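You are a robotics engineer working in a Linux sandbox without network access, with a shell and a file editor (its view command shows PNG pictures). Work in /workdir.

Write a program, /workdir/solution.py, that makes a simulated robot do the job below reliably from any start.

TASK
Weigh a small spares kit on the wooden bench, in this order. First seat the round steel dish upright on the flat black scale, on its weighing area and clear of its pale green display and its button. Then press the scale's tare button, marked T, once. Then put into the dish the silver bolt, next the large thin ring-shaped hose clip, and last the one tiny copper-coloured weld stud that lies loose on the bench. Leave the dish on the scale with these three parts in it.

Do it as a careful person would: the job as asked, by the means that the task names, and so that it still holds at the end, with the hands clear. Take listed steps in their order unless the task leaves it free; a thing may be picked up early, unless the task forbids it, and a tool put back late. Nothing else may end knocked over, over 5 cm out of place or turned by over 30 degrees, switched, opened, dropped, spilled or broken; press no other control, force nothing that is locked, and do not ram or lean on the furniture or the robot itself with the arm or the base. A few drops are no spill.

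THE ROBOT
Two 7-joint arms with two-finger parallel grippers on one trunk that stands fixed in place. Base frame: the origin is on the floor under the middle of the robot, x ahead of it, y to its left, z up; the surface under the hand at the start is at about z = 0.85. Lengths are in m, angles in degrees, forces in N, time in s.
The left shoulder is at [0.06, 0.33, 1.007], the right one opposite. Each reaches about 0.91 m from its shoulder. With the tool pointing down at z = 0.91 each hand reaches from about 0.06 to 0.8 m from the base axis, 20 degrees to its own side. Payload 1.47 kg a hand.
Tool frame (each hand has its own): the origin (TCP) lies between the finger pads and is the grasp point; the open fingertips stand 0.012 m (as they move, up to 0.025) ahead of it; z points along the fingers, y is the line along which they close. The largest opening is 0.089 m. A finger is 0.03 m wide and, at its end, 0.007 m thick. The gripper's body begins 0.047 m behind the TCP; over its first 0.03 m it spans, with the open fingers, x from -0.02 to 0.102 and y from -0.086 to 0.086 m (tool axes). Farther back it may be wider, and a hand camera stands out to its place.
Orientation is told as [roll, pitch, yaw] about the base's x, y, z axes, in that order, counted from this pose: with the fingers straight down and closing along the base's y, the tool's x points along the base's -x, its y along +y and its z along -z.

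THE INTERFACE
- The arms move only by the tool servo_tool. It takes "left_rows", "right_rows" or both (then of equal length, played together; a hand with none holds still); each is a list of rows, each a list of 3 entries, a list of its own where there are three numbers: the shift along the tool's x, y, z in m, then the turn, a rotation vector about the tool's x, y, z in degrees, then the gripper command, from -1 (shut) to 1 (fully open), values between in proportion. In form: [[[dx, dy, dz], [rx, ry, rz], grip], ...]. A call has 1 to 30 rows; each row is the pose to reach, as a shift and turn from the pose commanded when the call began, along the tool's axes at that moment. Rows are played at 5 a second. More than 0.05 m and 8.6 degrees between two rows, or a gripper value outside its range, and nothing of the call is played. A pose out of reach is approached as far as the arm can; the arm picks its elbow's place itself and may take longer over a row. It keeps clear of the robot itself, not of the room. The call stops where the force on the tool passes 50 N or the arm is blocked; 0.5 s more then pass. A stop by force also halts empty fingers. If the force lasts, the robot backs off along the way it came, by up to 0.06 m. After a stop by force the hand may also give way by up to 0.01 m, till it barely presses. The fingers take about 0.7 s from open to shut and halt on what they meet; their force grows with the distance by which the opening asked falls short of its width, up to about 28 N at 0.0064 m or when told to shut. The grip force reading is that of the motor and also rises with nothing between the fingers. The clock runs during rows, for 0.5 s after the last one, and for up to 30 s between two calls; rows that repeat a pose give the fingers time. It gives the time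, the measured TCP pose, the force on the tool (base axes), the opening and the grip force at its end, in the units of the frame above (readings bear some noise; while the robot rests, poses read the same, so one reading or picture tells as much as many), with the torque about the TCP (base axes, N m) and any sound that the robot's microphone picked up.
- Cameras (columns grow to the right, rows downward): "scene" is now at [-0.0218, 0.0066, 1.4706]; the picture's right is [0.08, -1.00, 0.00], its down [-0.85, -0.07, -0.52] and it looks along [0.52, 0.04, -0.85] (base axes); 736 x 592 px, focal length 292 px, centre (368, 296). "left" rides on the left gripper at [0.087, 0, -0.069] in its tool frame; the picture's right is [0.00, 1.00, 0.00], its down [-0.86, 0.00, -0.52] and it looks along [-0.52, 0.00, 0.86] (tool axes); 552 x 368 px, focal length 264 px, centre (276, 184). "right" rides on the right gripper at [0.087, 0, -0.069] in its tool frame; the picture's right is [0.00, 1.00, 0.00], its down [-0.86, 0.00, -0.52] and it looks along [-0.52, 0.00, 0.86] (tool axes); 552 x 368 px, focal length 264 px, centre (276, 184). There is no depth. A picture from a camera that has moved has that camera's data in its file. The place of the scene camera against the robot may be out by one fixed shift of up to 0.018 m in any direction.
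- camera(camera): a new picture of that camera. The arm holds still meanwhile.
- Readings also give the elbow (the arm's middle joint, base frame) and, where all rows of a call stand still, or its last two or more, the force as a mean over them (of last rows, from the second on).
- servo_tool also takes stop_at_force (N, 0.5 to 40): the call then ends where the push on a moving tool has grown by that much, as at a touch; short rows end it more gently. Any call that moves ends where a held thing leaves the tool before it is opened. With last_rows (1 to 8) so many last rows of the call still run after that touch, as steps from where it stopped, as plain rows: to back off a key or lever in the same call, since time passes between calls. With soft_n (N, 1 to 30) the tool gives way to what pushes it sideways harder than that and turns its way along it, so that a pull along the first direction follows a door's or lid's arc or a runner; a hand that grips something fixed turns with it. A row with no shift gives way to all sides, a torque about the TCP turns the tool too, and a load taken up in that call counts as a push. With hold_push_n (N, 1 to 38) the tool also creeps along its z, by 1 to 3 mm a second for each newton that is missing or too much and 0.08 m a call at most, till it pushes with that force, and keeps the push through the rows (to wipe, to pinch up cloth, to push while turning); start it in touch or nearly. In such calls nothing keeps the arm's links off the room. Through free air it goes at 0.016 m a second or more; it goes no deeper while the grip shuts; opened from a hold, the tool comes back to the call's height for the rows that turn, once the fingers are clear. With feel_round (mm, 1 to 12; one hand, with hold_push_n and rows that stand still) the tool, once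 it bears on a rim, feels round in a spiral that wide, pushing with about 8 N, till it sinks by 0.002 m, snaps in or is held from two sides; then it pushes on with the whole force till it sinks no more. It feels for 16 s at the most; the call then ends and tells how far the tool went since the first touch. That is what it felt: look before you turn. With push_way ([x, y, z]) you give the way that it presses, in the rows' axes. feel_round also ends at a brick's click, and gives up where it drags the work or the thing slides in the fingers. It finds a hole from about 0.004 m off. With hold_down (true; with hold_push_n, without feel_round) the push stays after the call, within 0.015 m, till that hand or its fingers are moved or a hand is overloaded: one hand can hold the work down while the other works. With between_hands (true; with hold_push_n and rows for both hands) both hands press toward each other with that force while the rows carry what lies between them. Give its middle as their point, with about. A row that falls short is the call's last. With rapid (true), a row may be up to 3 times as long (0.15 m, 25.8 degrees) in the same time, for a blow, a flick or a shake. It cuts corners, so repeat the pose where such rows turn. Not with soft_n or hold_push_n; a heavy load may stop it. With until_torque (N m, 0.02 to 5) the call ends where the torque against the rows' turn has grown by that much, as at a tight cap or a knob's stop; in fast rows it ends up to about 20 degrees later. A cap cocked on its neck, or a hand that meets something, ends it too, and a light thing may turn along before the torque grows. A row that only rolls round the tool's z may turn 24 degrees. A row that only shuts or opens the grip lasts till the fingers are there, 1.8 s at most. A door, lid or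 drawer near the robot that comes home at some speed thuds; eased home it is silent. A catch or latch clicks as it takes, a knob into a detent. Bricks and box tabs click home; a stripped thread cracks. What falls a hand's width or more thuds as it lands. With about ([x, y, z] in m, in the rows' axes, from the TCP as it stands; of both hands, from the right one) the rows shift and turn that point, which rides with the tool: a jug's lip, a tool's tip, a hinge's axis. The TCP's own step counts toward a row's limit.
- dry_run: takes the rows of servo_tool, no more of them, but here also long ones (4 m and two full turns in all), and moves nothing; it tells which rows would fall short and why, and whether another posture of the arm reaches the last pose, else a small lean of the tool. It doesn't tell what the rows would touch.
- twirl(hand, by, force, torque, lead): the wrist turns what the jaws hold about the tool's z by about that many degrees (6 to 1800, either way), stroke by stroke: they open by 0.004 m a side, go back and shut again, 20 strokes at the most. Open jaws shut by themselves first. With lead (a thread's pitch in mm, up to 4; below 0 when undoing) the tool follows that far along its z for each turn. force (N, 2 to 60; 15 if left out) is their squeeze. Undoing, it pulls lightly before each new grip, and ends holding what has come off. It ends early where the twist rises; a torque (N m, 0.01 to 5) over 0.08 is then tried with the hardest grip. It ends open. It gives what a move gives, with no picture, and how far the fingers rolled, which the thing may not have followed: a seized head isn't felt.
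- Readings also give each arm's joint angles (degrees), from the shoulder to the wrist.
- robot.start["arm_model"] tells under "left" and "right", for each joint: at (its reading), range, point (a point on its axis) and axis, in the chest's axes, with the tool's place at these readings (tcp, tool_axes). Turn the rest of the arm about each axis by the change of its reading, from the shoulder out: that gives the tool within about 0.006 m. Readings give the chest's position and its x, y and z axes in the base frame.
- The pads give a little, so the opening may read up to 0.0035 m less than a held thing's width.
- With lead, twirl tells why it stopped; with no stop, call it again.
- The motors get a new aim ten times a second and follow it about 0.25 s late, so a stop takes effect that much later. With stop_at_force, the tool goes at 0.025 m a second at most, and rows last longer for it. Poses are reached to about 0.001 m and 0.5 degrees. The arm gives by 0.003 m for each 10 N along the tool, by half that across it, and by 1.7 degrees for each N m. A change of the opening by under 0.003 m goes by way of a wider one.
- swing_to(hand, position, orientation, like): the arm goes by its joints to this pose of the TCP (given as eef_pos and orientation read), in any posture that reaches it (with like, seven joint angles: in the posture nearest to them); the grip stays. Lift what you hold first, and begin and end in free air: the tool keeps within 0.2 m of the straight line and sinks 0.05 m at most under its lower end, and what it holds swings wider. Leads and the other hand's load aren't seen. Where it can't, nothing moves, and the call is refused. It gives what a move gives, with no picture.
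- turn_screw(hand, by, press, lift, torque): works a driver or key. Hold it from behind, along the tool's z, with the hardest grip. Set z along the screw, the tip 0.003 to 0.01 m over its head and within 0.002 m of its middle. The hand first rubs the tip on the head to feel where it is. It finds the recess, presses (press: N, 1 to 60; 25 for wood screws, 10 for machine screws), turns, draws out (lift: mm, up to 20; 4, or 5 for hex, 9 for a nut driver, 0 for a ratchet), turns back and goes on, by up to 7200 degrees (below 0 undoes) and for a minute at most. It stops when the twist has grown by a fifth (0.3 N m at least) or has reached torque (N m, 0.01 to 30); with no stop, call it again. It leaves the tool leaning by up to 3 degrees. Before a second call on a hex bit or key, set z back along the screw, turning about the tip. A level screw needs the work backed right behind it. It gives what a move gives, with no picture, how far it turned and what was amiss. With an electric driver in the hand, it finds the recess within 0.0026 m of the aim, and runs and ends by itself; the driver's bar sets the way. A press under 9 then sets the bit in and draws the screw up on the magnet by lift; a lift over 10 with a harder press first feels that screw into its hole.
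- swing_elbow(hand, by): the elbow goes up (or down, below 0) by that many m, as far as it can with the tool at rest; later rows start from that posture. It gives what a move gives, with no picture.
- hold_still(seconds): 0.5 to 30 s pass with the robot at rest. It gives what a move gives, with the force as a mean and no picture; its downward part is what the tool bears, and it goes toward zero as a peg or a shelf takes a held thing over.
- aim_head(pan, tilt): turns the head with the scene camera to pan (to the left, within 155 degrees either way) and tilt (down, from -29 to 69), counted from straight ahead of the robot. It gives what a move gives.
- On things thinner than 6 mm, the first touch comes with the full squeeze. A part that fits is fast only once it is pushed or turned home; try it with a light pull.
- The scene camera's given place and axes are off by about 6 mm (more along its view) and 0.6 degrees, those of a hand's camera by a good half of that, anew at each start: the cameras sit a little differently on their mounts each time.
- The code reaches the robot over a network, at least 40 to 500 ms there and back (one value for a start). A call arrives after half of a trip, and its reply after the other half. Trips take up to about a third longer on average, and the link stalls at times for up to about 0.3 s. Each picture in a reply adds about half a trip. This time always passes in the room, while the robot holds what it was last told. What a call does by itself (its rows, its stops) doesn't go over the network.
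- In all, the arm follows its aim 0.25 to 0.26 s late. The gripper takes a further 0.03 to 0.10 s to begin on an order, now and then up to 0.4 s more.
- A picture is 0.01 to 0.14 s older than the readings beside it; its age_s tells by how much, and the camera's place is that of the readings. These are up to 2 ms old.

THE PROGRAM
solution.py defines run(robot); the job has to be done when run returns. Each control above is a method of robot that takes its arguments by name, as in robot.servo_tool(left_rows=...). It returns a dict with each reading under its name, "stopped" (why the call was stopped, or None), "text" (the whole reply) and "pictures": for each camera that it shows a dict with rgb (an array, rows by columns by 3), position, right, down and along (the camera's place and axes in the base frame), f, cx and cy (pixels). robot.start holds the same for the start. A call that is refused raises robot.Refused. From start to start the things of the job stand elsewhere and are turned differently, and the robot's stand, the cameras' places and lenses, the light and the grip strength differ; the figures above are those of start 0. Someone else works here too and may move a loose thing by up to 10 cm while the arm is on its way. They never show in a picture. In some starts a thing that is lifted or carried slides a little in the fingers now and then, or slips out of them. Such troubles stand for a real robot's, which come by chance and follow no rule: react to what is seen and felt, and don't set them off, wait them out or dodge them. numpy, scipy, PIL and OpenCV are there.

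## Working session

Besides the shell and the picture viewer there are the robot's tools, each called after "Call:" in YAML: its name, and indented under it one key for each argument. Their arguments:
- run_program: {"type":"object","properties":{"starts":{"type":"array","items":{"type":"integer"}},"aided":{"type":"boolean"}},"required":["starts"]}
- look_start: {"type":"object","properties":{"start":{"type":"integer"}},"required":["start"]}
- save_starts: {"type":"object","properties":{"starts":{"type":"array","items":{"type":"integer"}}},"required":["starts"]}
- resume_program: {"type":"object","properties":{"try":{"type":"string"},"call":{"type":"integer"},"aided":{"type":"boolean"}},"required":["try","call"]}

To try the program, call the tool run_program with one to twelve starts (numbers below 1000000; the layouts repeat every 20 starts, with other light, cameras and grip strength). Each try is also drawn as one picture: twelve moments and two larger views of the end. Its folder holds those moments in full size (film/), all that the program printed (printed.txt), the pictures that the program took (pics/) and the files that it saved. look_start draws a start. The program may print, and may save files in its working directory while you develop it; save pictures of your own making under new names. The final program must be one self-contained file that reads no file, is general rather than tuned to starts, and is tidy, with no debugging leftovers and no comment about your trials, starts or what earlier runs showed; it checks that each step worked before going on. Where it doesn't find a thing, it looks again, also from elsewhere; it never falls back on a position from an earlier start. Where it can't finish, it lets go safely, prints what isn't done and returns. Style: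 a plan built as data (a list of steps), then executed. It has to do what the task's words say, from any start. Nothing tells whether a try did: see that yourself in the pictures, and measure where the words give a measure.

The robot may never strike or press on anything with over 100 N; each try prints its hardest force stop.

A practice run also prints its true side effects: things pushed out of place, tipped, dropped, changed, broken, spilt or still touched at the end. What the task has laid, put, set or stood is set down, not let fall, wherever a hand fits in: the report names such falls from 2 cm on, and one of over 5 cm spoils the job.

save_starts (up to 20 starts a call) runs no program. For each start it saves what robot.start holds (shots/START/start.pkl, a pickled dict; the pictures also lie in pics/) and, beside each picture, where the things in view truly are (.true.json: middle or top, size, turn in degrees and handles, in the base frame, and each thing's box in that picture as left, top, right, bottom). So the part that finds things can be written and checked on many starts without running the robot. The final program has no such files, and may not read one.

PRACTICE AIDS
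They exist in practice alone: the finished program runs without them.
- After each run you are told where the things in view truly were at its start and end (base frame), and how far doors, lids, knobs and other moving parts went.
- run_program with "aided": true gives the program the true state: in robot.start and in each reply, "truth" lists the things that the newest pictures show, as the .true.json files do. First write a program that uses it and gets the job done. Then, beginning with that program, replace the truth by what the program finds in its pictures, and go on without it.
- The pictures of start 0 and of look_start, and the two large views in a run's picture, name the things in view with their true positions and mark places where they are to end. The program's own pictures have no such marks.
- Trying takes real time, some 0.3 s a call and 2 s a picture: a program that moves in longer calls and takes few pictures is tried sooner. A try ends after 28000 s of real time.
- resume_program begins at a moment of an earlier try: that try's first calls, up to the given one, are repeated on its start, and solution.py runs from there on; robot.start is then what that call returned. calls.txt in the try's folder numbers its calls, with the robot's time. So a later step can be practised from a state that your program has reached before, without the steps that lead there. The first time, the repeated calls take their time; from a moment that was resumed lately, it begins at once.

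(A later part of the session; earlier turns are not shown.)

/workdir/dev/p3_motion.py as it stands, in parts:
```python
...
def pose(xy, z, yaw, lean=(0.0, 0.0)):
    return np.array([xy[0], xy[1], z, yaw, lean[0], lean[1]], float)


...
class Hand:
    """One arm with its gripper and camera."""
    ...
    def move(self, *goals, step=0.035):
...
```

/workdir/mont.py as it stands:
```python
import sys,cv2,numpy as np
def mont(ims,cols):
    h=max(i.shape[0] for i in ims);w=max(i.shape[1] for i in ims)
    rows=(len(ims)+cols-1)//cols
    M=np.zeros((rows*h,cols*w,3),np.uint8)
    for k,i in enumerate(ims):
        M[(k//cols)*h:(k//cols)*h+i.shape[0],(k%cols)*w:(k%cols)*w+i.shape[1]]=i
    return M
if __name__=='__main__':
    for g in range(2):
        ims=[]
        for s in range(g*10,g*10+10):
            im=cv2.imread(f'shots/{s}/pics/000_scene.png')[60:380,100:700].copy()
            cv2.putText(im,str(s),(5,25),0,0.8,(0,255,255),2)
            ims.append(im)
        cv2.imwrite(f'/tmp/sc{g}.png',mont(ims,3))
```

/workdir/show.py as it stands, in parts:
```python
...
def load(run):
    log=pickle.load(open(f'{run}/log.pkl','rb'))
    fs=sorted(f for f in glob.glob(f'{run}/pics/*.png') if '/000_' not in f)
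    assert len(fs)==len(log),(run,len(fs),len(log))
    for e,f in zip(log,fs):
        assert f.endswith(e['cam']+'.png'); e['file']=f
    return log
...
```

Call:
run_program:
  starts: [20,21,22,23,24,25,26,27,28,29,30,31]
  aided: true

```text
start 20: the program ran to its end; ended at 379 s after 178 calls; force stops 0; side effects: none; picture: runs/010_start20/film.png
truly, at the start (base frame, m): steel parts dish middle [0.507, 0.18, 0.871], turned -90.0 degrees; parts scale pan top [0.545, -0.04, 0.868], turned -90.0 degrees; parts scale tare button middle [0.441, -0.095, 0.869], slid to -0.0 (shut 0.0, open 0.002); bolt middle [0.356, 0.231, 0.859], turned 45.0 degrees; parts dish top [0.507, 0.18, 0.864], turned -90.0 degrees; hose clip middle [0.358, -0.177, 0.856], turned 170.0 degrees; weld stud middle [0.425, -0.189, 0.853], turned -128.0 degrees; parts scale middle [0.527, -0.04, 0.859], turned -90.0 degrees; cross screwdriver middle [0.597, -0.24, 0.865], turned 2.0 degrees; spanner middle [0.597, -0.19, 0.854], turned 0.0 degrees; sample jug middle [0.557, 0.36, 0.922], turned -70.0 degrees; nut middle [0.667, 0.13, 0.854], turned -80.0 degrees; washer middle [0.697, 0.18, 0.851], turned -90.0 degrees
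truly, at the end (base frame, m): steel parts dish middle [0.542, -0.04, 0.889], turned -93.0 degrees; parts scale pan top [0.545, -0.04, 0.868], turned -90.0 degrees; parts scale tare button middle [0.441, -0.095, 0.869], slid to -0.0 (shut 0.0, open 0.002); bolt middle [0.513, -0.041, 0.888], turned 85.0 degrees; parts dish top [0.542, -0.04, 0.882], turned -93.0 degrees; hose clip middle [0.554, -0.026, 0.888], turned -119.0 degrees; weld stud middle [0.544, -0.071, 0.885], turned -59.0 degrees; sample jug middle [0.557, 0.36, 0.922], turned -70.0 degrees; marker pen middle [0.585, -0.54, 0.859], turned -87.0 degrees; cross screwdriver middle [0.597, -0.24, 0.865], turned 2.0 degrees; spare feed rail middle [0.727, -0.42, 0.861], turned -90.0 degrees; spanner middle [0.598, -0.19, 0.854], turned 0.0 degrees
truly, parts that move: parts scale tare button slides from 0 (shut) to 2 (open) mm: -0 at the start, -0 to -0 on the way, -0 at the end
the bolt into the dish:it slipped out of the fingers | the bolt into the dish:it slipped out of the fingers | the bolt into the dish:it slipped out of the fingers | ose clip into the dish:it slipped out of the fingers | ose clip into the dish:it slipped out of the fingers | ose clip into the dish:the hose clip is not where it was seen ['leave the dish on the scale; the scale reads 62 g'] 39

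start 21: the program ran to its end; ended at 217 s after 99 calls; force stops 0; side effects: none; picture: runs/010_start21/film.png
truly, at the start (base frame, m): steel parts dish middle [0.563, 0.13, 0.871], turned -90.0 degrees; parts scale pan top [0.601, -0.09, 0.868], turned -90.0 degrees; parts scale tare button middle [0.497, -0.145, 0.869], slid to -0.0 (shut 0.0, open 0.002); bolt middle [0.321, 0.088, 0.858], turned -177.0 degrees; parts dish top [0.563, 0.13, 0.864], turned -90.0 degrees; hose clip middle [0.434, 0.007, 0.856], turned 170.0 degrees; parts scale middle [0.583, -0.09, 0.859], turned -90.0 degrees; sample jug middle [0.613, 0.31, 0.922], turned -70.0 degrees; cross screwdriver middle [0.653, -0.29, 0.865], turned 2.0 degrees; spanner middle [0.653, -0.24, 0.854], turned 0.0 degrees
truly, at the end (base frame, m): steel parts dish middle [0.602, -0.092, 0.889], turned -89.0 degrees; parts scale pan top [0.601, -0.09, 0.868], turned -90.0 degrees; parts scale tare button middle [0.497, -0.145, 0.869], slid to -0.0 (shut 0.0, open 0.002); bolt middle [0.575, -0.095, 0.891], turned 87.0 degrees; parts dish top [0.602, -0.092, 0.882], turned -89.0 degrees; hose clip middle [0.611, -0.081, 0.888], turned -112.0 degrees; weld stud middle [0.6, -0.119, 0.885], turned 121.0 degrees; sample jug middle [0.613, 0.31, 0.922], turned -70.0 degrees; marker pen middle [0.585, -0.59, 0.859], turned -87.0 degrees; cross screwdriver middle [0.653, -0.29, 0.865], turned 2.0 degrees; spanner middle [0.653, -0.24, 0.854], turned 0.0 degrees; spare feed rail middle [0.783, -0.47, 0.861], turned -90.0 degrees
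truly, parts that move: parts scale tare button slides from 0 (shut) to 2 (open) mm: -0 at the start, -0 to -0 on the way, -0 at the end; degreaser spray trigger turns from 0 (shut) to 20 (open) degrees: -0 at the start, -0 to -0 on the way, -0 at the end
ose clip into the dish:the hose clip is not where it was seen ['leave the dish on the scale; the scale reads 62 g'] 21

start 22: the program ran to its end; ended at 267 s after 113 calls; force stops 0; side effects: none; picture: runs/010_start22/film.png
truly, at the start (base frame, m): steel parts dish middle [0.68, 0.243, 0.871], turned -90.0 degrees; parts scale pan top [0.718, 0.023, 0.868], turned -90.0 degrees; parts scale tare button middle [0.614, -0.032, 0.869], slid to -0.0 (shut 0.0, open 0.002); bolt middle [0.426, 0.32, 0.859], turned 117.0 degrees; parts dish top [0.68, 0.243, 0.864], turned -90.0 degrees; hose clip middle [0.412, 0.145, 0.856], turned -49.0 degrees; parts scale middle [0.7, 0.023, 0.859], turned -90.0 degrees; cross screwdriver middle [0.77, -0.177, 0.865], turned 2.0 degrees
truly, at the end (base frame, m): steel parts dish middle [0.723, 0.024, 0.889], turned -88.0 degrees; parts scale pan top [0.718, 0.023, 0.868], turned -90.0 degrees; parts scale tare button middle [0.614, -0.032, 0.869], slid to -0.0 (shut 0.0, open 0.002); bolt middle [0.696, 0.016, 0.891], turned 84.0 degrees; parts dish top [0.723, 0.024, 0.882], turned -88.0 degrees; hose clip middle [0.738, 0.031, 0.888], turned -77.0 degrees; weld stud middle [0.727, -0.013, 0.885], turned 124.0 degrees; marker pen middle [0.635, -0.54, 0.859], turned -87.0 degrees; sample jug middle [0.73, 0.423, 0.922], turned -70.0 degrees
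truly, parts that move: parts scale tare button slides from 0 (shut) to 2 (open) mm: -0 at the start, -0 to -0 on the way, -0 at the end
the bolt into the dish:it slipped out of the fingers | ose clip into the dish:the hose clip is not where it was seen ['leave the dish on the scale; the scale reads 62 g'] 28

start 23: the program ran to its end; ended at 20 s after 22 calls; force stops 7, the hardest at 51 N; side effects: none; picture: runs/010_start23/film.png
truly, at the start (base frame, m): steel parts dish middle [0.63, 0.125, 0.871], turned 15.0 degrees; parts scale pan top [0.668, -0.069, 0.868], turned -90.0 degrees; parts scale tare button middle [0.564, -0.124, 0.869], slid to -0.0 (shut 0.0, open 0.002); bolt middle [0.476, 0.146, 0.859], turned -101.0 degrees; parts dish top [0.63, 0.125, 0.864], turned 15.0 degrees; hose clip middle [0.408, -0.139, 0.856], turned -53.0 degrees; weld stud middle [0.374, -0.344, 0.853], turned 67.0 degrees; right feeder hopper gate middle [0.674, 0.876, 1.044], slid to -0.0 (shut 0.0, open 0.04); parts scale middle [0.65, -0.069, 0.859], turned -90.0 degrees; cross screwdriver middle [0.72, -0.269, 0.865], turned 2.0 degrees; right feeder level paddle middle [0.632, 0.919, 0.887], turned to -0.0 degrees (shut 0.0, open 14.0); spanner middle [0.72, -0.219, 0.854], turned 0.0 degrees; sample jug middle [0.68, 0.33, 0.922], turned -70.0 degrees
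truly, at the end (base frame, m): steel parts dish middle [0.63, 0.125, 0.871], turned 15.0 degrees; parts scale pan top [0.668, -0.069, 0.868], turned -90.0 degrees; parts scale tare button middle [0.564, -0.124, 0.869], slid to -0.0 (shut 0.0, open 0.002); bolt middle [0.476, 0.146, 0.859], turned -101.0 degrees; parts dish top [0.63, 0.125, 0.864], turned 15.0 degrees; hose clip middle [0.408, -0.139, 0.856], turned -53.0 degrees; weld stud middle [0.374, -0.344, 0.853], turned 67.0 degrees; marker pen middle [0.585, -0.64, 0.859], turned -87.0 degrees; sample jug middle [0.68, 0.33, 0.922], turned -70.0 degrees; cross screwdriver middle [0.72, -0.269, 0.865], turned 2.0 degrees
truly, parts that move: parts scale tare button slides from 0 (shut) to 2 (open) mm: -0 at the start, -0 to -0 on the way, -0 at the end; right feeder hopper gate slides from 0 (shut) to 40 (open) mm: -0 at the start, -0 to -0 on the way, -0 at the end; right feeder level paddle turns from 0 (shut) to 14 (open) degrees: -0 at the start, -0 to -0 on the way, -0 at the end
e to be seen. Not done:seat the dish on the scale; press the tare button; [] 10

start 24: the program ran to its end; ended at 255 s after 107 calls; force stops 0; side effects: none; picture: runs/010_start24/film.png
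truly, at the start (base frame, m): steel parts dish middle [0.579, 0.13, 0.871], turned -90.0 degrees; parts scale pan top [0.617, -0.09, 0.868], turned -90.0 degrees; parts scale tare button middle [0.513, -0.145, 0.869], slid to -0.0 (shut 0.0, open 0.002); bolt middle [0.452, 0.18, 0.859], turned 11.0 degrees; parts dish top [0.579, 0.13, 0.864], turned -90.0 degrees; hose clip middle [0.348, 0.004, 0.856], turned 57.0 degrees; weld stud middle [0.464, -0.057, 0.853], turned 62.0 degrees; parts scale middle [0.599, -0.09, 0.859], turned -90.0 degrees; spanner middle [0.669, -0.24, 0.854], turned 0.0 degrees; cross screwdriver middle [0.669, -0.29, 0.865], turned 2.0 degrees; sample jug middle [0.629, 0.31, 0.922], turned -70.0 degrees
truly, at the end (base frame, m): steel parts dish middle [0.616, -0.091, 0.889], turned -91.0 degrees; parts scale pan top [0.617, -0.09, 0.868], turned -90.0 degrees; parts scale tare button middle [0.513, -0.145, 0.869], slid to -0.0 (shut 0.0, open 0.002); bolt middle [0.586, -0.092, 0.887], turned 90.0 degrees; parts dish top [0.616, -0.091, 0.882], turned -91.0 degrees; hose clip middle [0.644, -0.089, 0.888], turned 63.0 degrees; weld stud middle [0.623, -0.132, 0.885], turned 30.0 degrees; sample jug middle [0.629, 0.31, 0.922], turned -70.0 degrees; marker pen middle [0.585, -0.59, 0.859], turned -87.0 degrees; cross screwdriver middle [0.669, -0.29, 0.865], turned 2.0 degrees; spanner middle [0.669, -0.24, 0.854], turned 0.0 degrees
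truly, parts that move: parts scale tare button slides from 0 (shut) to 2 (open) mm: -0 at the start, -0 to -0 on the way, -0 at the end
the bolt into the dish:it slipped out of the fingers ['leave the dish on the scale; the scale reads 62 g'] 21

start 25: the program ran to its end; ended at 200 s after 90 calls; force stops 0; side effects: none; picture: runs/010_start25/film.png
truly, at the start (base frame, m): steel parts dish middle [0.521, 0.051, 0.871], turned -102.0 degrees; parts scale pan top [0.601, -0.14, 0.868], turned -90.0 degrees; parts scale tare button middle [0.497, -0.195, 0.869], slid to -0.0 (shut 0.0, open 0.002); bolt middle [0.411, -0.133, 0.859], turned -4.0 degrees; parts dish top [0.521, 0.051, 0.864], turned -102.0 degrees; hose clip middle [0.393, -0.228, 0.856], turned -75.0 degrees; weld stud middle [0.45, -0.217, 0.853], turned -148.0 degrees; sample jug middle [0.613, 0.26, 0.922], turned -70.0 degrees; parts scale middle [0.583, -0.14, 0.859], turned -90.0 degrees; cross screwdriver middle [0.653, -0.34, 0.865], turned 2.0 degrees; spanner middle [0.653, -0.29, 0.854], turned 0.0 degrees; nut middle [0.723, 0.03, 0.854], turned -80.0 degrees
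truly, at the end (base frame, m): steel parts dish middle [0.6, -0.139, 0.889], turned -100.0 degrees; parts scale pan top [0.601, -0.14, 0.868], turned -90.0 degrees; parts scale tare button middle [0.497, -0.195, 0.869], slid to -0.0 (shut 0.0, open 0.002); bolt middle [0.571, -0.133, 0.891], turned -92.0 degrees; parts dish top [0.6, -0.139, 0.882], turned -100.0 degrees; hose clip middle [0.618, -0.125, 0.888], turned 68.0 degrees; sample jug middle [0.613, 0.26, 0.922], turned -70.0 degrees; cross screwdriver middle [0.653, -0.34, 0.865], turned 2.0 degrees; marker pen middle [0.635, -0.64, 0.859], turned -87.0 degrees; spanner middle [0.653, -0.29, 0.854], turned 0.0 degrees; parts scale middle [0.583, -0.14, 0.859], turned -90.0 degrees
truly, parts that move: parts scale tare button slides from 0 (shut) to 2 (open) mm: -0 at the start, -0 to -0 on the way, -0 at the end
 ['leave the dish on the scale; the scale reads 62 g'] 17

start 26: the program ran to its end; ended at 17 s after 20 calls; force stops 6, the hardest at 55 N; side effects: none; picture: runs/010_start26/film.png
truly, at the start (base frame, m): steel parts dish middle [0.539, 0.24, 0.871], turned -11.0 degrees; parts scale pan top [0.718, -0.092, 0.868], turned -90.0 degrees; parts scale tare button middle [0.614, -0.147, 0.869], slid to -0.0 (shut 0.0, open 0.002); bolt middle [0.494, -0.085, 0.859], turned -21.0 degrees; parts dish top [0.539, 0.24, 0.864], turned -11.0 degrees; hose clip middle [0.584, 0.045, 0.856], turned 85.0 degrees; right feeder hopper gate middle [0.724, 0.876, 1.044], slid to -0.0 (shut 0.0, open 0.04); right feeder level paddle middle [0.682, 0.92, 0.887], turned to -0.0 degrees (shut 0.0, open 14.0)
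truly, at the end (base frame, m): steel parts dish middle [0.539, 0.24, 0.871], turned -11.0 degrees; parts scale pan top [0.718, -0.092, 0.868], turned -90.0 degrees; parts scale tare button middle [0.614, -0.147, 0.869], slid to -0.0 (shut 0.0, open 0.002); bolt middle [0.494, -0.085, 0.859], turned -21.0 degrees; parts dish top [0.539, 0.24, 0.864], turned -11.0 degrees; hose clip middle [0.584, 0.045, 0.856], turned 85.0 degrees; weld stud middle [0.579, -0.336, 0.853], turned 15.0 degrees; marker pen middle [0.635, -0.64, 0.859], turned -87.0 degrees; right feeder hopper gate middle [0.724, 0.876, 1.044], slid to -0.0 (shut 0.0, open 0.04); sample jug middle [0.73, 0.308, 0.922], turned -70.0 degrees
truly, parts that move: parts scale tare button slides from 0 (shut) to 2 (open) mm: -0 at the start, -0 to -0 on the way, -0 at the end; right feeder hopper gate slides from 0 (shut) to 40 (open) mm: -0 at the start, -0 to -0 on the way, -0 at the end; right feeder level paddle turns from 0 (shut) to 14 (open) degrees: -0 at the start, -0 to -0 on the way, -0 at the end
e to be seen. Not done:seat the dish on the scale; press the tare button; [] 9

start 27: the program ran to its end; ended at 324 s after 128 calls; force stops 0; side effects: none; picture: runs/010_start27/film.png
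truly, at the start (base frame, m): steel parts dish middle [0.63, 0.145, 0.871], turned -100.0 degrees; parts scale pan top [0.718, -0.048, 0.868], turned -90.0 degrees; parts scale tare button middle [0.614, -0.103, 0.869], slid to -0.0 (shut 0.0, open 0.002); bolt middle [0.376, 0.262, 0.859], turned 146.0 degrees; parts dish top [0.63, 0.145, 0.864], turned -100.0 degrees; hose clip middle [0.64, -0.193, 0.856], turned -93.0 degrees; parts scale middle [0.7, -0.048, 0.859], turned -90.0 degrees
truly, at the end (base frame, m): steel parts dish middle [0.718, -0.051, 0.889], turned -99.0 degrees; parts scale pan top [0.718, -0.048, 0.868], turned -90.0 degrees; parts scale tare button middle [0.614, -0.103, 0.869], slid to -0.0 (shut 0.0, open 0.002); bolt middle [0.376, 0.262, 0.859], turned 146.0 degrees; parts dish top [0.718, -0.051, 0.882], turned -99.0 degrees; hose clip middle [0.64, -0.193, 0.856], turned -93.0 degrees; marker pen middle [0.635, -0.59, 0.859], turned -87.0 degrees; sample jug middle [0.73, 0.352, 0.922], turned -70.0 degrees
truly, parts that move: parts scale tare button slides from 0 (shut) to 2 (open) mm: -0 at the start, -0 to -0 on the way, -0 at the end
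the bolt into the dish:the bolt is not where it was seen | the bolt into the dish:the bolt is not where it was seen | the bolt into the dish:the bolt is not where it was seen | the bolt into the dish:the bolt is not where it was seen | the bolt into the dish:the bolt is not where it was seen | the bolt into the dish:the bolt is not where it was seen | the bolt into the dish:the bolt is not where it was seen | the bolt into the dish:the bolt is not where it was seen | id not do it. Not done:put the bolt into the dish; put the hose clip into ['press the tare button; the scale reads 0 g'] 35

start 28: the program ran to its end; ended at 207 s after 92 calls; force stops 0; side effects: none; picture: runs/010_start28/film.png
truly, at the start (base frame, m): steel parts dish middle [0.587, 0.13, 0.871], turned -90.0 degrees; parts scale pan top [0.625, -0.09, 0.868], turned -90.0 degrees; parts scale tare button middle [0.521, -0.145, 0.869], slid to -0.0 (shut 0.0, open 0.002); bolt middle [0.463, 0.191, 0.859], turned 112.0 degrees; parts dish top [0.587, 0.13, 0.864], turned -90.0 degrees; hose clip middle [0.386, 0.119, 0.856], turned 35.0 degrees; weld stud middle [0.462, 0.054, 0.853], turned -126.0 degrees; sample jug middle [0.637, 0.31, 0.922], turned -70.0 degrees; parts scale middle [0.607, -0.09, 0.859], turned -90.0 degrees; spanner middle [0.677, -0.24, 0.854], turned 0.0 degrees; nut middle [0.747, 0.08, 0.854], turned -80.0 degrees; cross screwdriver middle [0.677, -0.29, 0.865], turned 2.0 degrees; washer middle [0.777, 0.13, 0.851], turned -90.0 degrees
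truly, at the end (base frame, m): steel parts dish middle [0.623, -0.086, 0.889], turned -92.0 degrees; parts scale pan top [0.625, -0.089, 0.868], turned -91.0 degrees; parts scale tare button middle [0.52, -0.143, 0.869], slid to -0.0 (shut 0.0, open 0.002); bolt middle [0.598, -0.083, 0.891], turned 87.0 degrees; parts dish top [0.623, -0.086, 0.882], turned -92.0 degrees; hose clip middle [0.643, -0.084, 0.888], turned 60.0 degrees; weld stud middle [0.628, -0.121, 0.885], turned -61.0 degrees; sample jug middle [0.637, 0.31, 0.922], turned -70.0 degrees; marker pen middle [0.585, -0.59, 0.859], turned -87.0 degrees; cross screwdriver middle [0.677, -0.29, 0.865], turned 2.0 degrees; spanner middle [0.677, -0.24, 0.854], turned 0.0 degrees
truly, parts that move: parts scale tare button slides from 0 (shut) to 2 (open) mm: -0 at the start, -0 to -0 on the way, -0 at the end
 ['leave the dish on the scale; the scale reads 62 g'] 17

start 29: the program ran to its end; ended at 189 s after 87 calls; force stops 0; side effects: none; picture: runs/010_start29/film.png
truly, at the start (base frame, m): steel parts dish middle [0.621, 0.15, 0.871], turned 4.0 degrees; parts scale pan top [0.623, -0.04, 0.868], turned -90.0 degrees; parts scale tare button middle [0.519, -0.095, 0.869], slid to -0.0 (shut 0.0, open 0.002); bolt middle [0.368, 0.103, 0.859], turned 39.0 degrees; parts dish top [0.621, 0.15, 0.864], turned 4.0 degrees; hose clip middle [0.477, -0.213, 0.856], turned -166.0 degrees; weld stud middle [0.455, 0.081, 0.853], turned 178.0 degrees; sample jug middle [0.635, 0.36, 0.922], turned -70.0 degrees; parts scale middle [0.605, -0.04, 0.859], turned -90.0 degrees; cross screwdriver middle [0.675, -0.24, 0.865], turned 2.0 degrees; spanner middle [0.675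, -0.19, 0.854], turned 0.0 degrees; nut middle [0.745, 0.13, 0.854], turned -80.0 degrees; washer middle [0.775, 0.18, 0.851], turned -90.0 degrees
truly, at the end (base frame, m): steel parts dish middle [0.623, -0.041, 0.889], turned 3.0 degrees; parts scale pan top [0.623, -0.04, 0.868], turned -90.0 degrees; parts scale tare button middle [0.519, -0.095, 0.869], slid to -0.0 (shut 0.0, open 0.002); bolt middle [0.597, -0.046, 0.891], turned 84.0 degrees; parts dish top [0.623, -0.041, 0.882], turned 3.0 degrees; hose clip middle [0.636, -0.028, 0.888], turned -119.0 degrees; weld stud middle [0.624, -0.073, 0.885], turned 118.0 degrees; sample jug middle [0.635, 0.36, 0.922], turned -70.0 degrees; marker pen middle [0.585, -0.54, 0.859], turned -87.0 degrees; cross screwdriver middle [0.675, -0.24, 0.865], turned 2.0 degrees
truly, parts that move: parts scale tare button slides from 0 (shut) to 2 (open) mm: -0 at the start, -0 to -0 on the way, -0 at the end
 ['leave the dish on the scale; the scale reads 62 g'] 17

start 30: the program ran to its end; ended at 362 s after 152 calls; force stops 0; side effects: none; picture: runs/010_start30/film.png
truly, at the start (base frame, m): steel parts dish middle [0.567, 0.094, 0.871], turned -96.0 degrees; parts scale pan top [0.547, -0.09, 0.868], turned -90.0 degrees; parts scale tare button middle [0.443, -0.145, 0.869], slid to -0.0 (shut 0.0, open 0.002); bolt middle [0.426, 0.234, 0.859], turned -1.0 degrees; parts dish top [0.567, 0.094, 0.864], turned -96.0 degrees; hose clip middle [0.33, -0.174, 0.856], turned -169.0 degrees; weld stud middle [0.384, 0.027, 0.853], turned -99.0 degrees; parts scale middle [0.529, -0.09, 0.859], turned -90.0 degrees; sample jug middle [0.559, 0.31, 0.922], turned -70.0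 degrees; spanner middle [0.599, -0.24, 0.854], turned 0.0 degrees; cross screwdriver middle [0.599, -0.29, 0.865], turned 2.0 degrees; washer middle [0.699, 0.13, 0.851], turned -90.0 degrees
truly, at the end (base frame, m): steel parts dish middle [0.547, -0.089, 0.889], turned -80.0 degrees; parts scale pan top [0.547, -0.09, 0.868], turned -90.0 degrees; parts scale tare button middle [0.443, -0.145, 0.869], slid to -0.0 (shut 0.0, open 0.002); bolt middle [0.518, -0.084, 0.891], turned -92.0 degrees; parts dish top [0.547, -0.089, 0.882], turned -80.0 degrees; hose clip middle [0.567, -0.073, 0.888], turned 127.0 degrees; weld stud middle [0.555, -0.122, 0.885], turned -121.0 degrees; sample jug middle [0.559, 0.31, 0.922], turned -70.0 degrees; marker pen middle [0.585, -0.59, 0.859], turned -87.0 degrees; cross screwdriver middle [0.599, -0.29, 0.865], turned 2.0 degrees; spanner middle [0.599, -0.24, 0.854], turned 0.0 degrees; spare feed rail middle [0.729, -0.47, 0.861], turned -90.0 degrees; parts scale middle [0.529, -0.09, 0.859], turned -90.0 degrees
truly, parts that move: parts scale tare button slides from 0 (shut) to 2 (open) mm: -0 at the start, -0 to -0 on the way, -0 at the end
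 the dish on the scale:it slipped out of the fingers | the bolt into the dish:the bolt is not where it was seen | the bolt into the dish:it slipped out of the fingers ['leave the dish on the scale; the scale reads 62 g'] 37

start 31: the program ran to its end; ended at 190 s after 90 calls; force stops 0; side effects: none; picture: runs/010_start31/film.png
truly, at the start (base frame, m): steel parts dish middle [0.56, 0.193, 0.871], turned 9.0 degrees; parts scale pan top [0.618, -0.001, 0.868], turned -90.0 degrees; parts scale tare button middle [0.514, -0.056, 0.869], slid to -0.0 (shut 0.0, open 0.002); bolt middle [0.31, 0.329, 0.859], turned -89.0 degrees; parts dish top [0.56, 0.193, 0.864], turned 9.0 degrees; hose clip middle [0.336, -0.037, 0.856], turned 5.0 degrees; weld stud middle [0.442, -0.142, 0.853], turned -169.0 degrees; parts scale middle [0.6, -0.001, 0.859], turned -90.0 degrees; cross screwdriver middle [0.67, -0.201, 0.865], turned 2.0 degrees; sample jug middle [0.63, 0.399, 0.922], turned -70.0 degrees; spanner middle [0.67, -0.151, 0.854], turned 0.0 degrees
truly, at the end (base frame, m): steel parts dish middle [0.623, 0.002, 0.889], turned 12.0 degrees; parts scale pan top [0.618, -0.001, 0.868], turned -90.0 degrees; parts scale tare button middle [0.514, -0.056, 0.869], slid to -0.0 (shut 0.0, open 0.002); bolt middle [0.599, 0.0, 0.891], turned -91.0 degrees; parts dish top [0.623, 0.002, 0.882], turned 12.0 degrees; hose clip middle [0.637, 0.014, 0.888], turned -80.0 degrees; weld stud middle [0.631, -0.035, 0.885], turned -60.0 degrees; sample jug middle [0.63, 0.399, 0.922], turned -70.0 degrees; marker pen middle [0.535, -0.59, 0.859], turned -87.0 degrees; cross screwdriver middle [0.67, -0.201, 0.865], turned 2.0 degrees
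truly, parts that move: parts scale tare button slides from 0 (shut) to 2 (open) mm: -0 at the start, -0 to -0 on the way, -0 at the end
 ['leave the dish on the scale; the scale reads 62 g'] 18
```

```bash
cd /workdir && head -8 runs/010_start23/out.txt | cut -c1-330; echo; head -6 runs/010_start26/out.txt | cut -c1-330; head -12 runs/010_start23/calls.txt | cut -c1-200; python3 - <<'E'
import pickle
for s in range(20):
    d=pickle.load(open(f'shots/{s}/start.pkl','rb'))
    print(s,[d[k] for k in('left_eef_pos','left_orientation','right_eef_pos','right_orientation')],[round(a) for a in d['left_joint angles']],[round(a) for a in d['right_joint angles']])
E
```

```text
1 2.4 right move<travel<park [0.4022, -0.4512, 1.0948] [0, 0, -65] w 0.0888 gf 0.1 F [0.1, 0.4, -0.6] [50, -40, -47, 116, -28, 93, -107]
2 3.9 left move<travel<look_at [0.4557, 0.6274, 1.1139] [-3, 1, -21] w 0.0888 gf 0.0 F [0.0, 0.5, 0.7] [-30, 8, -8, 83, 2, 93, 121] stops so far: 1, the hardest at 50 N stopped in row 5 (left hand): the force on the tool passed its limit at 50 N (the readings are from after the stop); the commanded pose is n
3 pic 0 left look_at<survey
4 5.4 left move<travel<look_at [0.4514, 0.6087, 1.1072] [-12, 0, -32] w 0.0888 gf 0.0 F [0.6, 2.5, -2.0] [-31, 12, -8, 77, 5, 102, 110] stops so far: 2, the hardest at 51 N stopped in row 4 (left hand): the force on the tool passed its limit at 51 N (the readings are from after the stop); the commanded pose is n
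5 pic 1 left look_at<survey
     find scale 0.32 []
     find scale 0.32 []
6 6.9 left move<travel<look_at:scale [0.4506, 0.6046, 1.1074] [-11, -1, -38] w 0.0888 gf 0.1 F [0.6, 1.5, 0.1] [-30, 10, -8, 80, 5, 101, 104] stops so far: 3, the hardest at 51 N stopped in row 3 (left hand): the force on the tool passed its limit at 50 N (the readings are from after the stop); the commanded pose is n

1 2.4 right move<travel<park [0.4036, -0.4519, 1.0946] [0, 0, -64] w 0.089 gf 0.0 F [-0.3, -0.6, -0.1] [40, -34, -43, 116, -22, 90, -113]
2 4.1 left move<travel<look_at [0.4436, 0.6345, 1.0956] [-8, 1, -28] w 0.0889 gf 0.0 F [-1.4, -0.8, 1.4] [-26, 10, -16, 82, 5, 96, 111] stops so far: 1, the hardest at 50 N stopped in row 6 (left hand): the force on the tool passed its limit at 50 N (the readings are from after the stop); the commanded pose is n
3 pic 0 left look_at<survey
4 5.3 left move<travel<look_at [0.4395, 0.6138, 1.0889] [-15, 0, -37] w 0.0889 gf 0.1 F [2.2, 3.6, 2.4] [-26, 14, -15, 79, 7, 103, 102] stops so far: 2, the hardest at 50 N stopped in row 3 (left hand): the force on the tool passed its limit at 50 N (the readings are from after the stop); the commanded pose is n
5 pic 1 left look_at<survey
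     find scale 0.32 []
1 2.4 s servo_tool
2 3.9 s servo_tool
3 4.0 s camera
4 5.4 s servo_tool
5 5.5 s camera
6 6.9 s servo_tool
7 7.0 s camera
8 8.3 s servo_tool
9 8.5 s camera
10 10.1 s servo_tool
11 10.2 s camera
12 11.6 s servo_tool
0 [[0.3592, 0.1563, 1.1407], [0.0, 0.0, 0.0], [0.4248, -0.1843, 1.0803], [0.0, 0.0, 0.0]] [49, -24, -14, 111, -6, 93, -144] [73, -24, -41, 115, -15, 84, -144]
1 [[0.369, 0.5846, 1.0741], [0.0, 0.0, 0.0], [0.3404, -0.1935, 1.1618], [0.0, 0.0, 0.0]] [-38, -15, -2, 115, 0, 80, 141] [66, -33, -25, 111, -14, 100, -138]
2 [[0.3689, 0.2792, 1.1274], [0.0, 0.0, 0.0], [0.3803, -0.0932, 1.1456], [0.0, 0.0, 0.0]] [49, -35, -26, 118, -15, 94, -154] [48, -14, -10, 102, -2, 92, -141]
3 [[0.374, 0.1161, 1.1693], [0.0, 0.0, 0.0], [0.3517, -0.1725, 1.1005], [0.0, 0.0, 0.0]] [51, -16, -13, 100, -4, 96, -142] [63, -32, -25, 121, -13, 88, -138]
4 [[0.4344, 0.1601, 1.0689], [0.0, 0.0, 0.0], [0.3586, -0.1571, 1.1007], [0.0, 0.0, 0.0]] [36, -14, -10, 114, -2, 79, -153] [57, -28, -20, 119, -9, 87, -140]
5 [[0.4093, 0.5257, 1.0687], [0.0, 0.0, 0.0], [0.3081, -0.242, 1.1691], [0.0, 0.0, 0.0]] [-61, -18, 27, 116, 8, 80, 143] [64, -43, -23, 115, -16, 105, -138]
6 [[0.3776, 0.1038, 1.1701], [0.0, 0.0, 0.0], [0.42, -0.1937, 1.0685], [0.0, 0.0, 0.0]] [51, -14, -12, 98, -3, 96, -142] [82, -30, -48, 118, -22, 84, -139]
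7 [[0.3499, 0.176, 1.149], [0.0, 0.0, 0.0], [0.424, -0.1858, 1.0757], [0.0, 0.0, 0.0]] [68, -31, -27, 112, -14, 96, -137] [73, -24, -41, 116, -16, 83, -144]
8 [[0.4148, 0.2053, 1.1085], [0.0, 0.0, 0.0], [0.3617, -0.1506, 1.1694], [0.0, 0.0, 0.0]] [87, -34, -48, 112, -25, 93, -137] [57, -23, -19, 104, -7, 97, -141]
9 [[0.3433, 0.613, 1.122], [0.0, 0.0, 0.0], [0.3633, -0.1464, 1.1086], [0.0, 0.0, 0.0]] [-34, -14, -9, 106, -2, 88, 137] [58, -25, -20, 116, -8, 88, -140]
10 [[0.4147, 0.2054, 1.1245], [0.0, 0.0, 0.0], [0.357, -0.1605, 1.1661], [0.0, 0.0, 0.0]] [87, -33, -47, 109, -24, 95, -137] [70, -27, -28, 106, -12, 98, -137]
11 [[0.3409, 0.1925, 1.1404], [0.0, 0.0, 0.0], [0.3844, -0.0738, 1.0994], [0.0, 0.0, 0.0]] [49, -31, -15, 116, -8, 94, -145] [42, -12, -3, 108, -1, 84, -141]
12 [[0.3372, 0.1992, 1.157], [0.0, 0.0, 0.0], [0.3839, -0.076, 1.0854], [0.0, 0.0, 0.0]] [68, -35, -26, 113, -15, 100, -137] [42, -13, -4, 111, -1, 82, -141]
13 [[0.3847, 0.0726, 1.1768], [0.0, 0.0, 0.0], [0.3408, -0.3131, 1.1411], [0.1, -0.1, 0.1]] [36, -9, 2, 92, 0, 97, -142] [73, -53, -35, 117, -28, 107, -139]
14 [[0.3477, 0.1799, 1.1257], [0.0, 0.0, 0.0], [0.3832, -0.0807, 1.0922], [0.0, 0.0, 0.0]] [55, -30, -19, 117, -9, 92, -142] [43, -14, -4, 110, -1, 83, -141]
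15 [[0.3738, 0.1171, 1.1473], [0.0, 0.0, 0.0], [0.3849, -0.2561, 1.114], [0.0, 0.0, 0.0]] [40, -17, -4, 105, -1, 92, -144] [76, -41, -40, 117, -25, 96, -140]
16 [[0.3701, 0.1284, 1.1348], [0.0, 0.0, 0.0], [0.3662, -0.1389, 1.1102], [0.0, 0.0, 0.0]] [48, -20, -12, 109, -4, 91, -143] [58, -24, -20, 115, -8, 88, -140]
17 [[0.3664, 0.1382, 1.0868], [0.0, 0.0, 0.0], [0.3722, -0.1217, 1.1312], [0.0, 0.0, 0.0]] [53, -24, -17, 119, -7, 84, -141] [56, -20, -17, 109, -6, 90, -141]
18 [[0.3775, 0.1044, 1.0898], [0.0, 0.0, 0.0], [0.3683, -0.1337, 1.1207], [0.0, 0.0, 0.0]] [48, -18, -10, 114, -3, 83, -142] [58, -22, -20, 112, -7, 89, -140]
19 [[0.3538, 0.6023, 1.1235], [0.0, 0.0, 0.0], [0.3719, -0.1226, 1.0776], [0.0, 0.0, 0.0]] [-34, -14, -7, 106, -2, 88, 139] [58, -22, -20, 119, -7, 82, -140]
```

View /workdir/runs/010_start23/film.png

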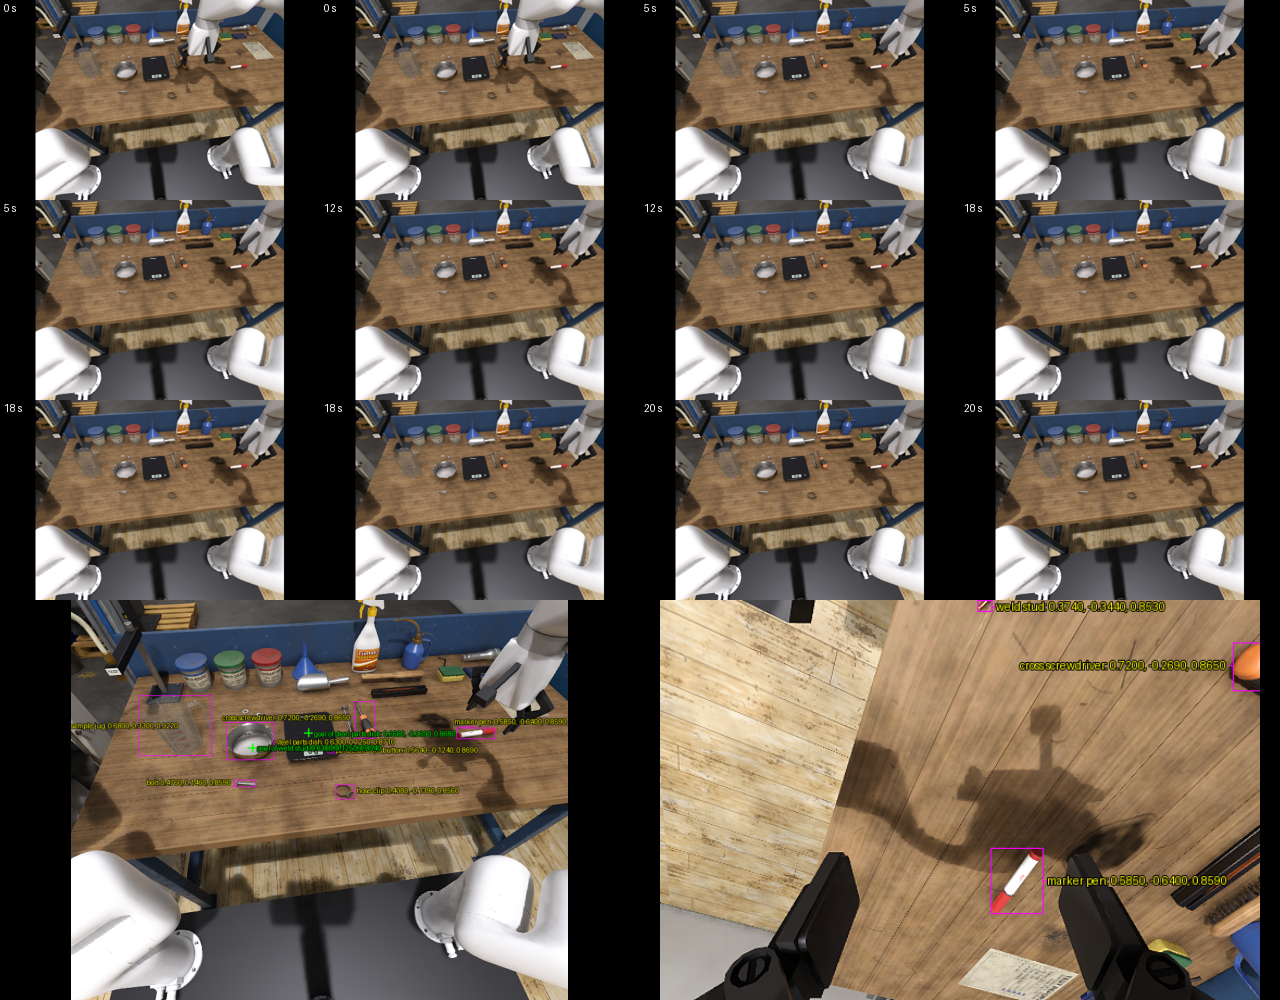

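```bash
cd /workdir && python3 - <<'E'
import cv2,glob,json
from mont import mont
ims=[]
for r in('23','26'):
    fs=sorted(glob.glob(f'runs/010_start{r}/pics/*.png')); print([f.split('/')[-1] for f in fs[:5]])
    ims+=[cv2.imread(f) for f in fs if 'left' in f][:3]
    print(json.load(open(f'runs/010_start{r}/pics/000_left.json')) if glob.glob(f'runs/010_start{r}/pics/000_left.json') else '')
cv2.imwrite('/tmp/h.png',mont(ims,3))
E
```

```text
['000_left.png', '000_right.png', '000_scene.png', '003_left.png', '006_left.png']
{'position': [0.377, 0.6502, 1.1842], 'right': [-0.0003, 1.0, -0.0003], 'down': [0.8554, 0.0005, 0.518], 'along': [0.518, -0.0001, -0.8554], 'f': 263.6, 'cx': 276.0, 'cy': 184.0, 'age_s': 0.033}
['000_left.png', '000_right.png', '000_scene.png', '003_left.png', '006_left.png']
{'position': [0.3645, 0.6691, 1.1705], 'right': [-0.0008, 1.0, 0.0011], 'down': [0.8558, 0.0001, 0.5173], 'along': [0.5173, 0.0014, -0.8558], 'f': 263.6, 'cx': 276.0, 'cy': 184.0, 'age_s': 0.09}
```

View /tmp/h.png

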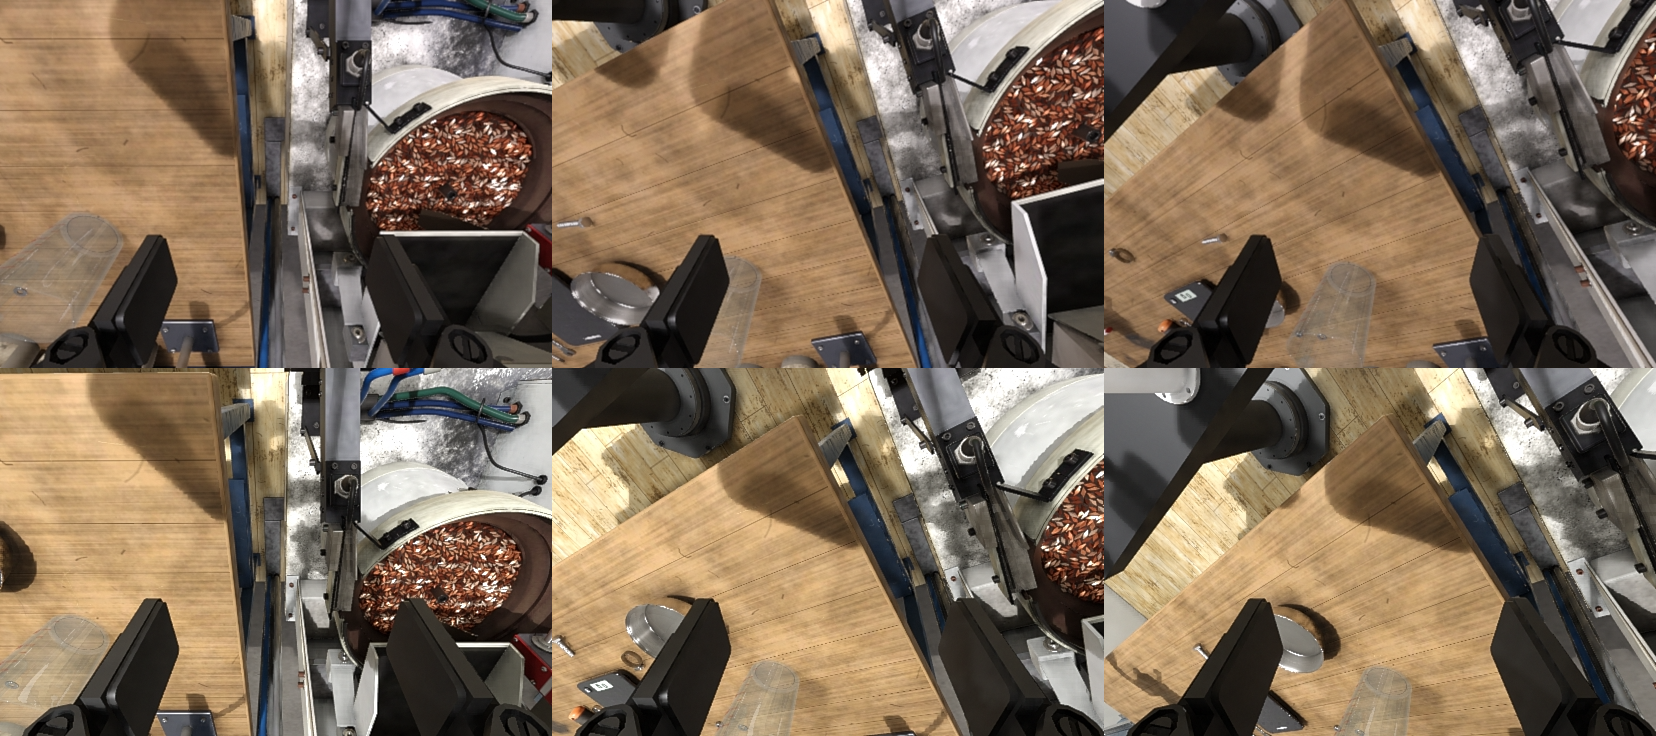

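Call:
save_starts:
  starts: [23,26,32,33,34,35,36,37,38,39,40,41,42,43,44,45,46,47,48,49]

```text
shots/23: start.pkl, pics/000_scene.true.json, pics/000_right.true.json, pics/000_left.true.json
shots/26: start.pkl, pics/000_scene.true.json, pics/000_right.true.json, pics/000_left.true.json
shots/32: start.pkl, pics/000_scene.true.json, pics/000_right.true.json, pics/000_left.true.json
shots/33: start.pkl, pics/000_scene.true.json, pics/000_right.true.json, pics/000_left.true.json
shots/34: start.pkl, pics/000_scene.true.json, pics/000_right.true.json, pics/000_left.true.json
shots/35: start.pkl, pics/000_scene.true.json, pics/000_right.true.json, pics/000_left.true.json
shots/36: start.pkl, pics/000_scene.true.json, pics/000_right.true.json, pics/000_left.true.json
shots/37: start.pkl, pics/000_scene.true.json, pics/000_right.true.json, pics/000_left.true.json
shots/38: start.pkl, pics/000_scene.true.json, pics/000_right.true.json, pics/000_left.true.json
shots/39: start.pkl, pics/000_scene.true.json, pics/000_right.true.json, pics/000_left.true.json
shots/40: start.pkl, pics/000_scene.true.json, pics/000_right.true.json, pics/000_left.true.json
shots/41: start.pkl, pics/000_scene.true.json, pics/000_right.true.json, pics/000_left.true.json
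shots/42: start.pkl, pics/000_scene.true.json, pics/000_right.true.json, pics/000_left.true.json
shots/43: start.pkl, pics/000_scene.true.json, pics/000_right.true.json, pics/000_left.true.json
shots/44: start.pkl, pics/000_scene.true.json, pics/000_right.true.json, pics/000_left.true.json
shots/45: start.pkl, pics/000_scene.true.json, pics/000_right.true.json, pics/000_left.true.json
shots/46: start.pkl, pics/000_scene.true.json, pics/000_right.true.json, pics/000_left.true.json
shots/47: start.pkl, pics/000_scene.true.json, pics/000_right.true.json, pics/000_left.true.json
shots/48: start.pkl, pics/000_scene.true.json, pics/000_right.true.json, pics/000_left.true.json
shots/49: start.pkl, pics/000_scene.true.json, pics/000_right.true.json, pics/000_left.true.json
```

```bash
cd /workdir && python3 - <<'E'
import pickle,json,cv2
for s in [23,26]+list(range(32,50)):
    d=pickle.load(open(f'shots/{s}/start.pkl','rb'))
    print(s,[[round(x,2) for x in d[k]] for k in('left_eef_pos','right_eef_pos')],d['left_orientation'],[round(a) for a in d['left_joint angles']],[round(a) for a in d['right_joint angles']][6],[round(x,2) for x in d['left_elbow']])
ims=[cv2.resize(cv2.imread(f'shots/{s}/pics/000_scene.png')[:400,:400],None,fx=1.3,fy=1.3) for s in (23,26,9)]
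from mont import mont
cv2.imwrite('/tmp/h.png',mont(ims,3))
E
```

```text
23 [[0.46, 0.65, 1.12], [0.41, -0.22, 1.1]] [0.0, 0.0, 0.0] [-30, 9, -9, 82, 2, 89, 140] -140 [0.14, 0.39, 1.29]
26 [[0.45, 0.67, 1.1], [0.35, -0.18, 1.17]] [0.0, 0.0, 0.0] [-26, 9, -17, 85, 3, 87, 137] -138 [0.14, 0.38, 1.29]
32 [[0.34, 0.2, 1.12], [0.38, -0.1, 1.09]] [0.0, 0.0, 0.0] [62, -37, -24, 120, -14, 94, -138] -141 [0.01, 0.46, 1.27]
33 [[0.32, 0.04, 1.18], [0.37, -0.27, 1.09]] [0.0, 0.0, 0.0] [42, -13, 5, 96, 1, 97, -133] -139 [0.05, 0.34, 1.3]
34 [[0.31, 0.24, 1.17], [0.38, -0.09, 1.17]] [0.0, 0.0, 0.0] [67, -42, -25, 114, -17, 105, -136] -142 [0.02, 0.49, 1.26]
35 [[0.38, 0.11, 1.14], [0.35, -0.18, 1.18]] [0.0, 0.0, 0.0] [40, -17, -4, 106, -1, 91, -144] -138 [0.04, 0.35, 1.3]
36 [[0.36, 0.15, 1.12], [0.35, -0.18, 1.13]] [0.0, 0.0, 0.0] [66, -26, -26, 114, -11, 91, -137] -138 [0.04, 0.42, 1.29]
37 [[0.35, 0.18, 1.13], [0.35, -0.17, 1.13]] [0.0, 0.0, 0.0] [64, -32, -24, 116, -13, 94, -138] -136 [0.03, 0.44, 1.28]
38 [[0.36, 0.15, 1.11], [0.36, -0.16, 1.13]] [0.0, 0.0, 0.0] [63, -26, -24, 117, -10, 88, -138] -136 [0.04, 0.42, 1.29]
39 [[0.35, 0.18, 1.1], [0.35, -0.17, 1.14]] [0.0, 0.0, 0.0] [52, -30, -18, 121, -9, 88, -143] -138 [0.01, 0.42, 1.28]
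40 [[0.37, 0.13, 1.11], [0.36, -0.16, 1.14]] [0.0, 0.0, 0.0] [63, -24, -24, 114, -9, 88, -138] -136 [0.05, 0.4, 1.29]
41 [[0.35, 0.17, 1.12], [0.41, -0.22, 1.08]] [0.0, 0.0, 0.0] [64, -30, -25, 117, -12, 91, -138] -139 [0.04, 0.43, 1.28]
42 [[0.37, 0.27, 1.11], [0.46, -0.05, 1.11]] [0.0, 0.0, 0.0] [81, -50, -41, 120, -31, 100, -135] -145 [0.06, 0.53, 1.22]
43 [[0.36, 0.16, 1.13], [0.34, -0.19, 1.11]] [0.0, 0.0, 0.0] [65, -28, -25, 113, -11, 92, -138] -138 [0.04, 0.43, 1.29]
44 [[0.34, 0.19, 1.15], [0.38, -0.11, 1.08]] [0.0, 0.0, 0.0] [68, -33, -26, 113, -14, 97, -137] -140 [0.03, 0.45, 1.28]
45 [[0.39, 0.06, 1.17], [0.47, -0.41, 1.07]] [0.0, 0.0, 0.0] [31, -7, 8, 91, 1, 96, -142] 160 [0.07, 0.32, 1.3]
46 [[0.36, 0.14, 1.17], [0.42, -0.2, 1.07]] [0.0, 0.0, 0.0] [65, -23, -25, 104, -9, 97, -139] -140 [0.05, 0.4, 1.3]
47 [[0.36, 0.16, 1.18], [0.37, -0.13, 1.17]] [0.0, 0.0, 0.0] [60, -24, -21, 104, -9, 99, -141] -140 [0.04, 0.4, 1.3]
48 [[0.34, 0.2, 1.18], [0.38, -0.09, 1.1]] [0.0, 0.0, 0.0] [67, -34, -25, 108, -14, 102, -138] -142 [0.03, 0.45, 1.28]
49 [[0.43, 0.18, 1.08], [0.36, -0.15, 1.1]] [0.0, 0.0, 0.0] [37, -16, -12, 115, -3, 81, -154] -140 [0.04, 0.35, 1.3]
```

View /tmp/h.png

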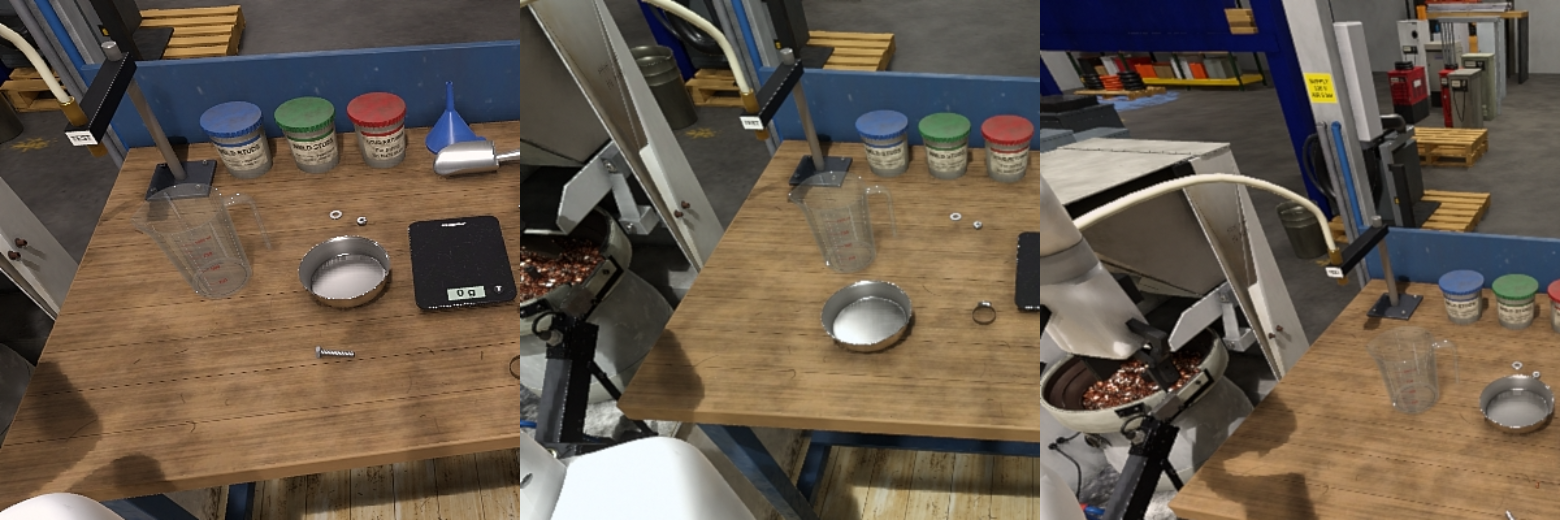

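```bash
cd /workdir && cat dev/p1_head.py dev/p2_vision.py dev/p3_motion.py > solution.py && cat >> solution.py <<'E'

import pickle
def run(robot):
    P=[]
    robot.aim_head(pan=55,tilt=25); P.append(robot.camera(camera='scene')['pictures']['scene'])
    h=Hand(robot,'right',-1)
    for xy,z,yaw,lean in (((0.55,0.0),1.2,70,(0,50)),):
        try: h.move(pose(xy,z,yaw-70,(0,50)))
        except Setback as e: print(e)
        P.append(robot.camera(camera='right')['pictures']['right'])
    robot.aim_head(pan=100,tilt=25); P.append(robot.camera(camera='scene')['pictures']['scene'])
    pickle.dump(P,open('P.pkl','wb'))
E
```

```text
(no output)
```

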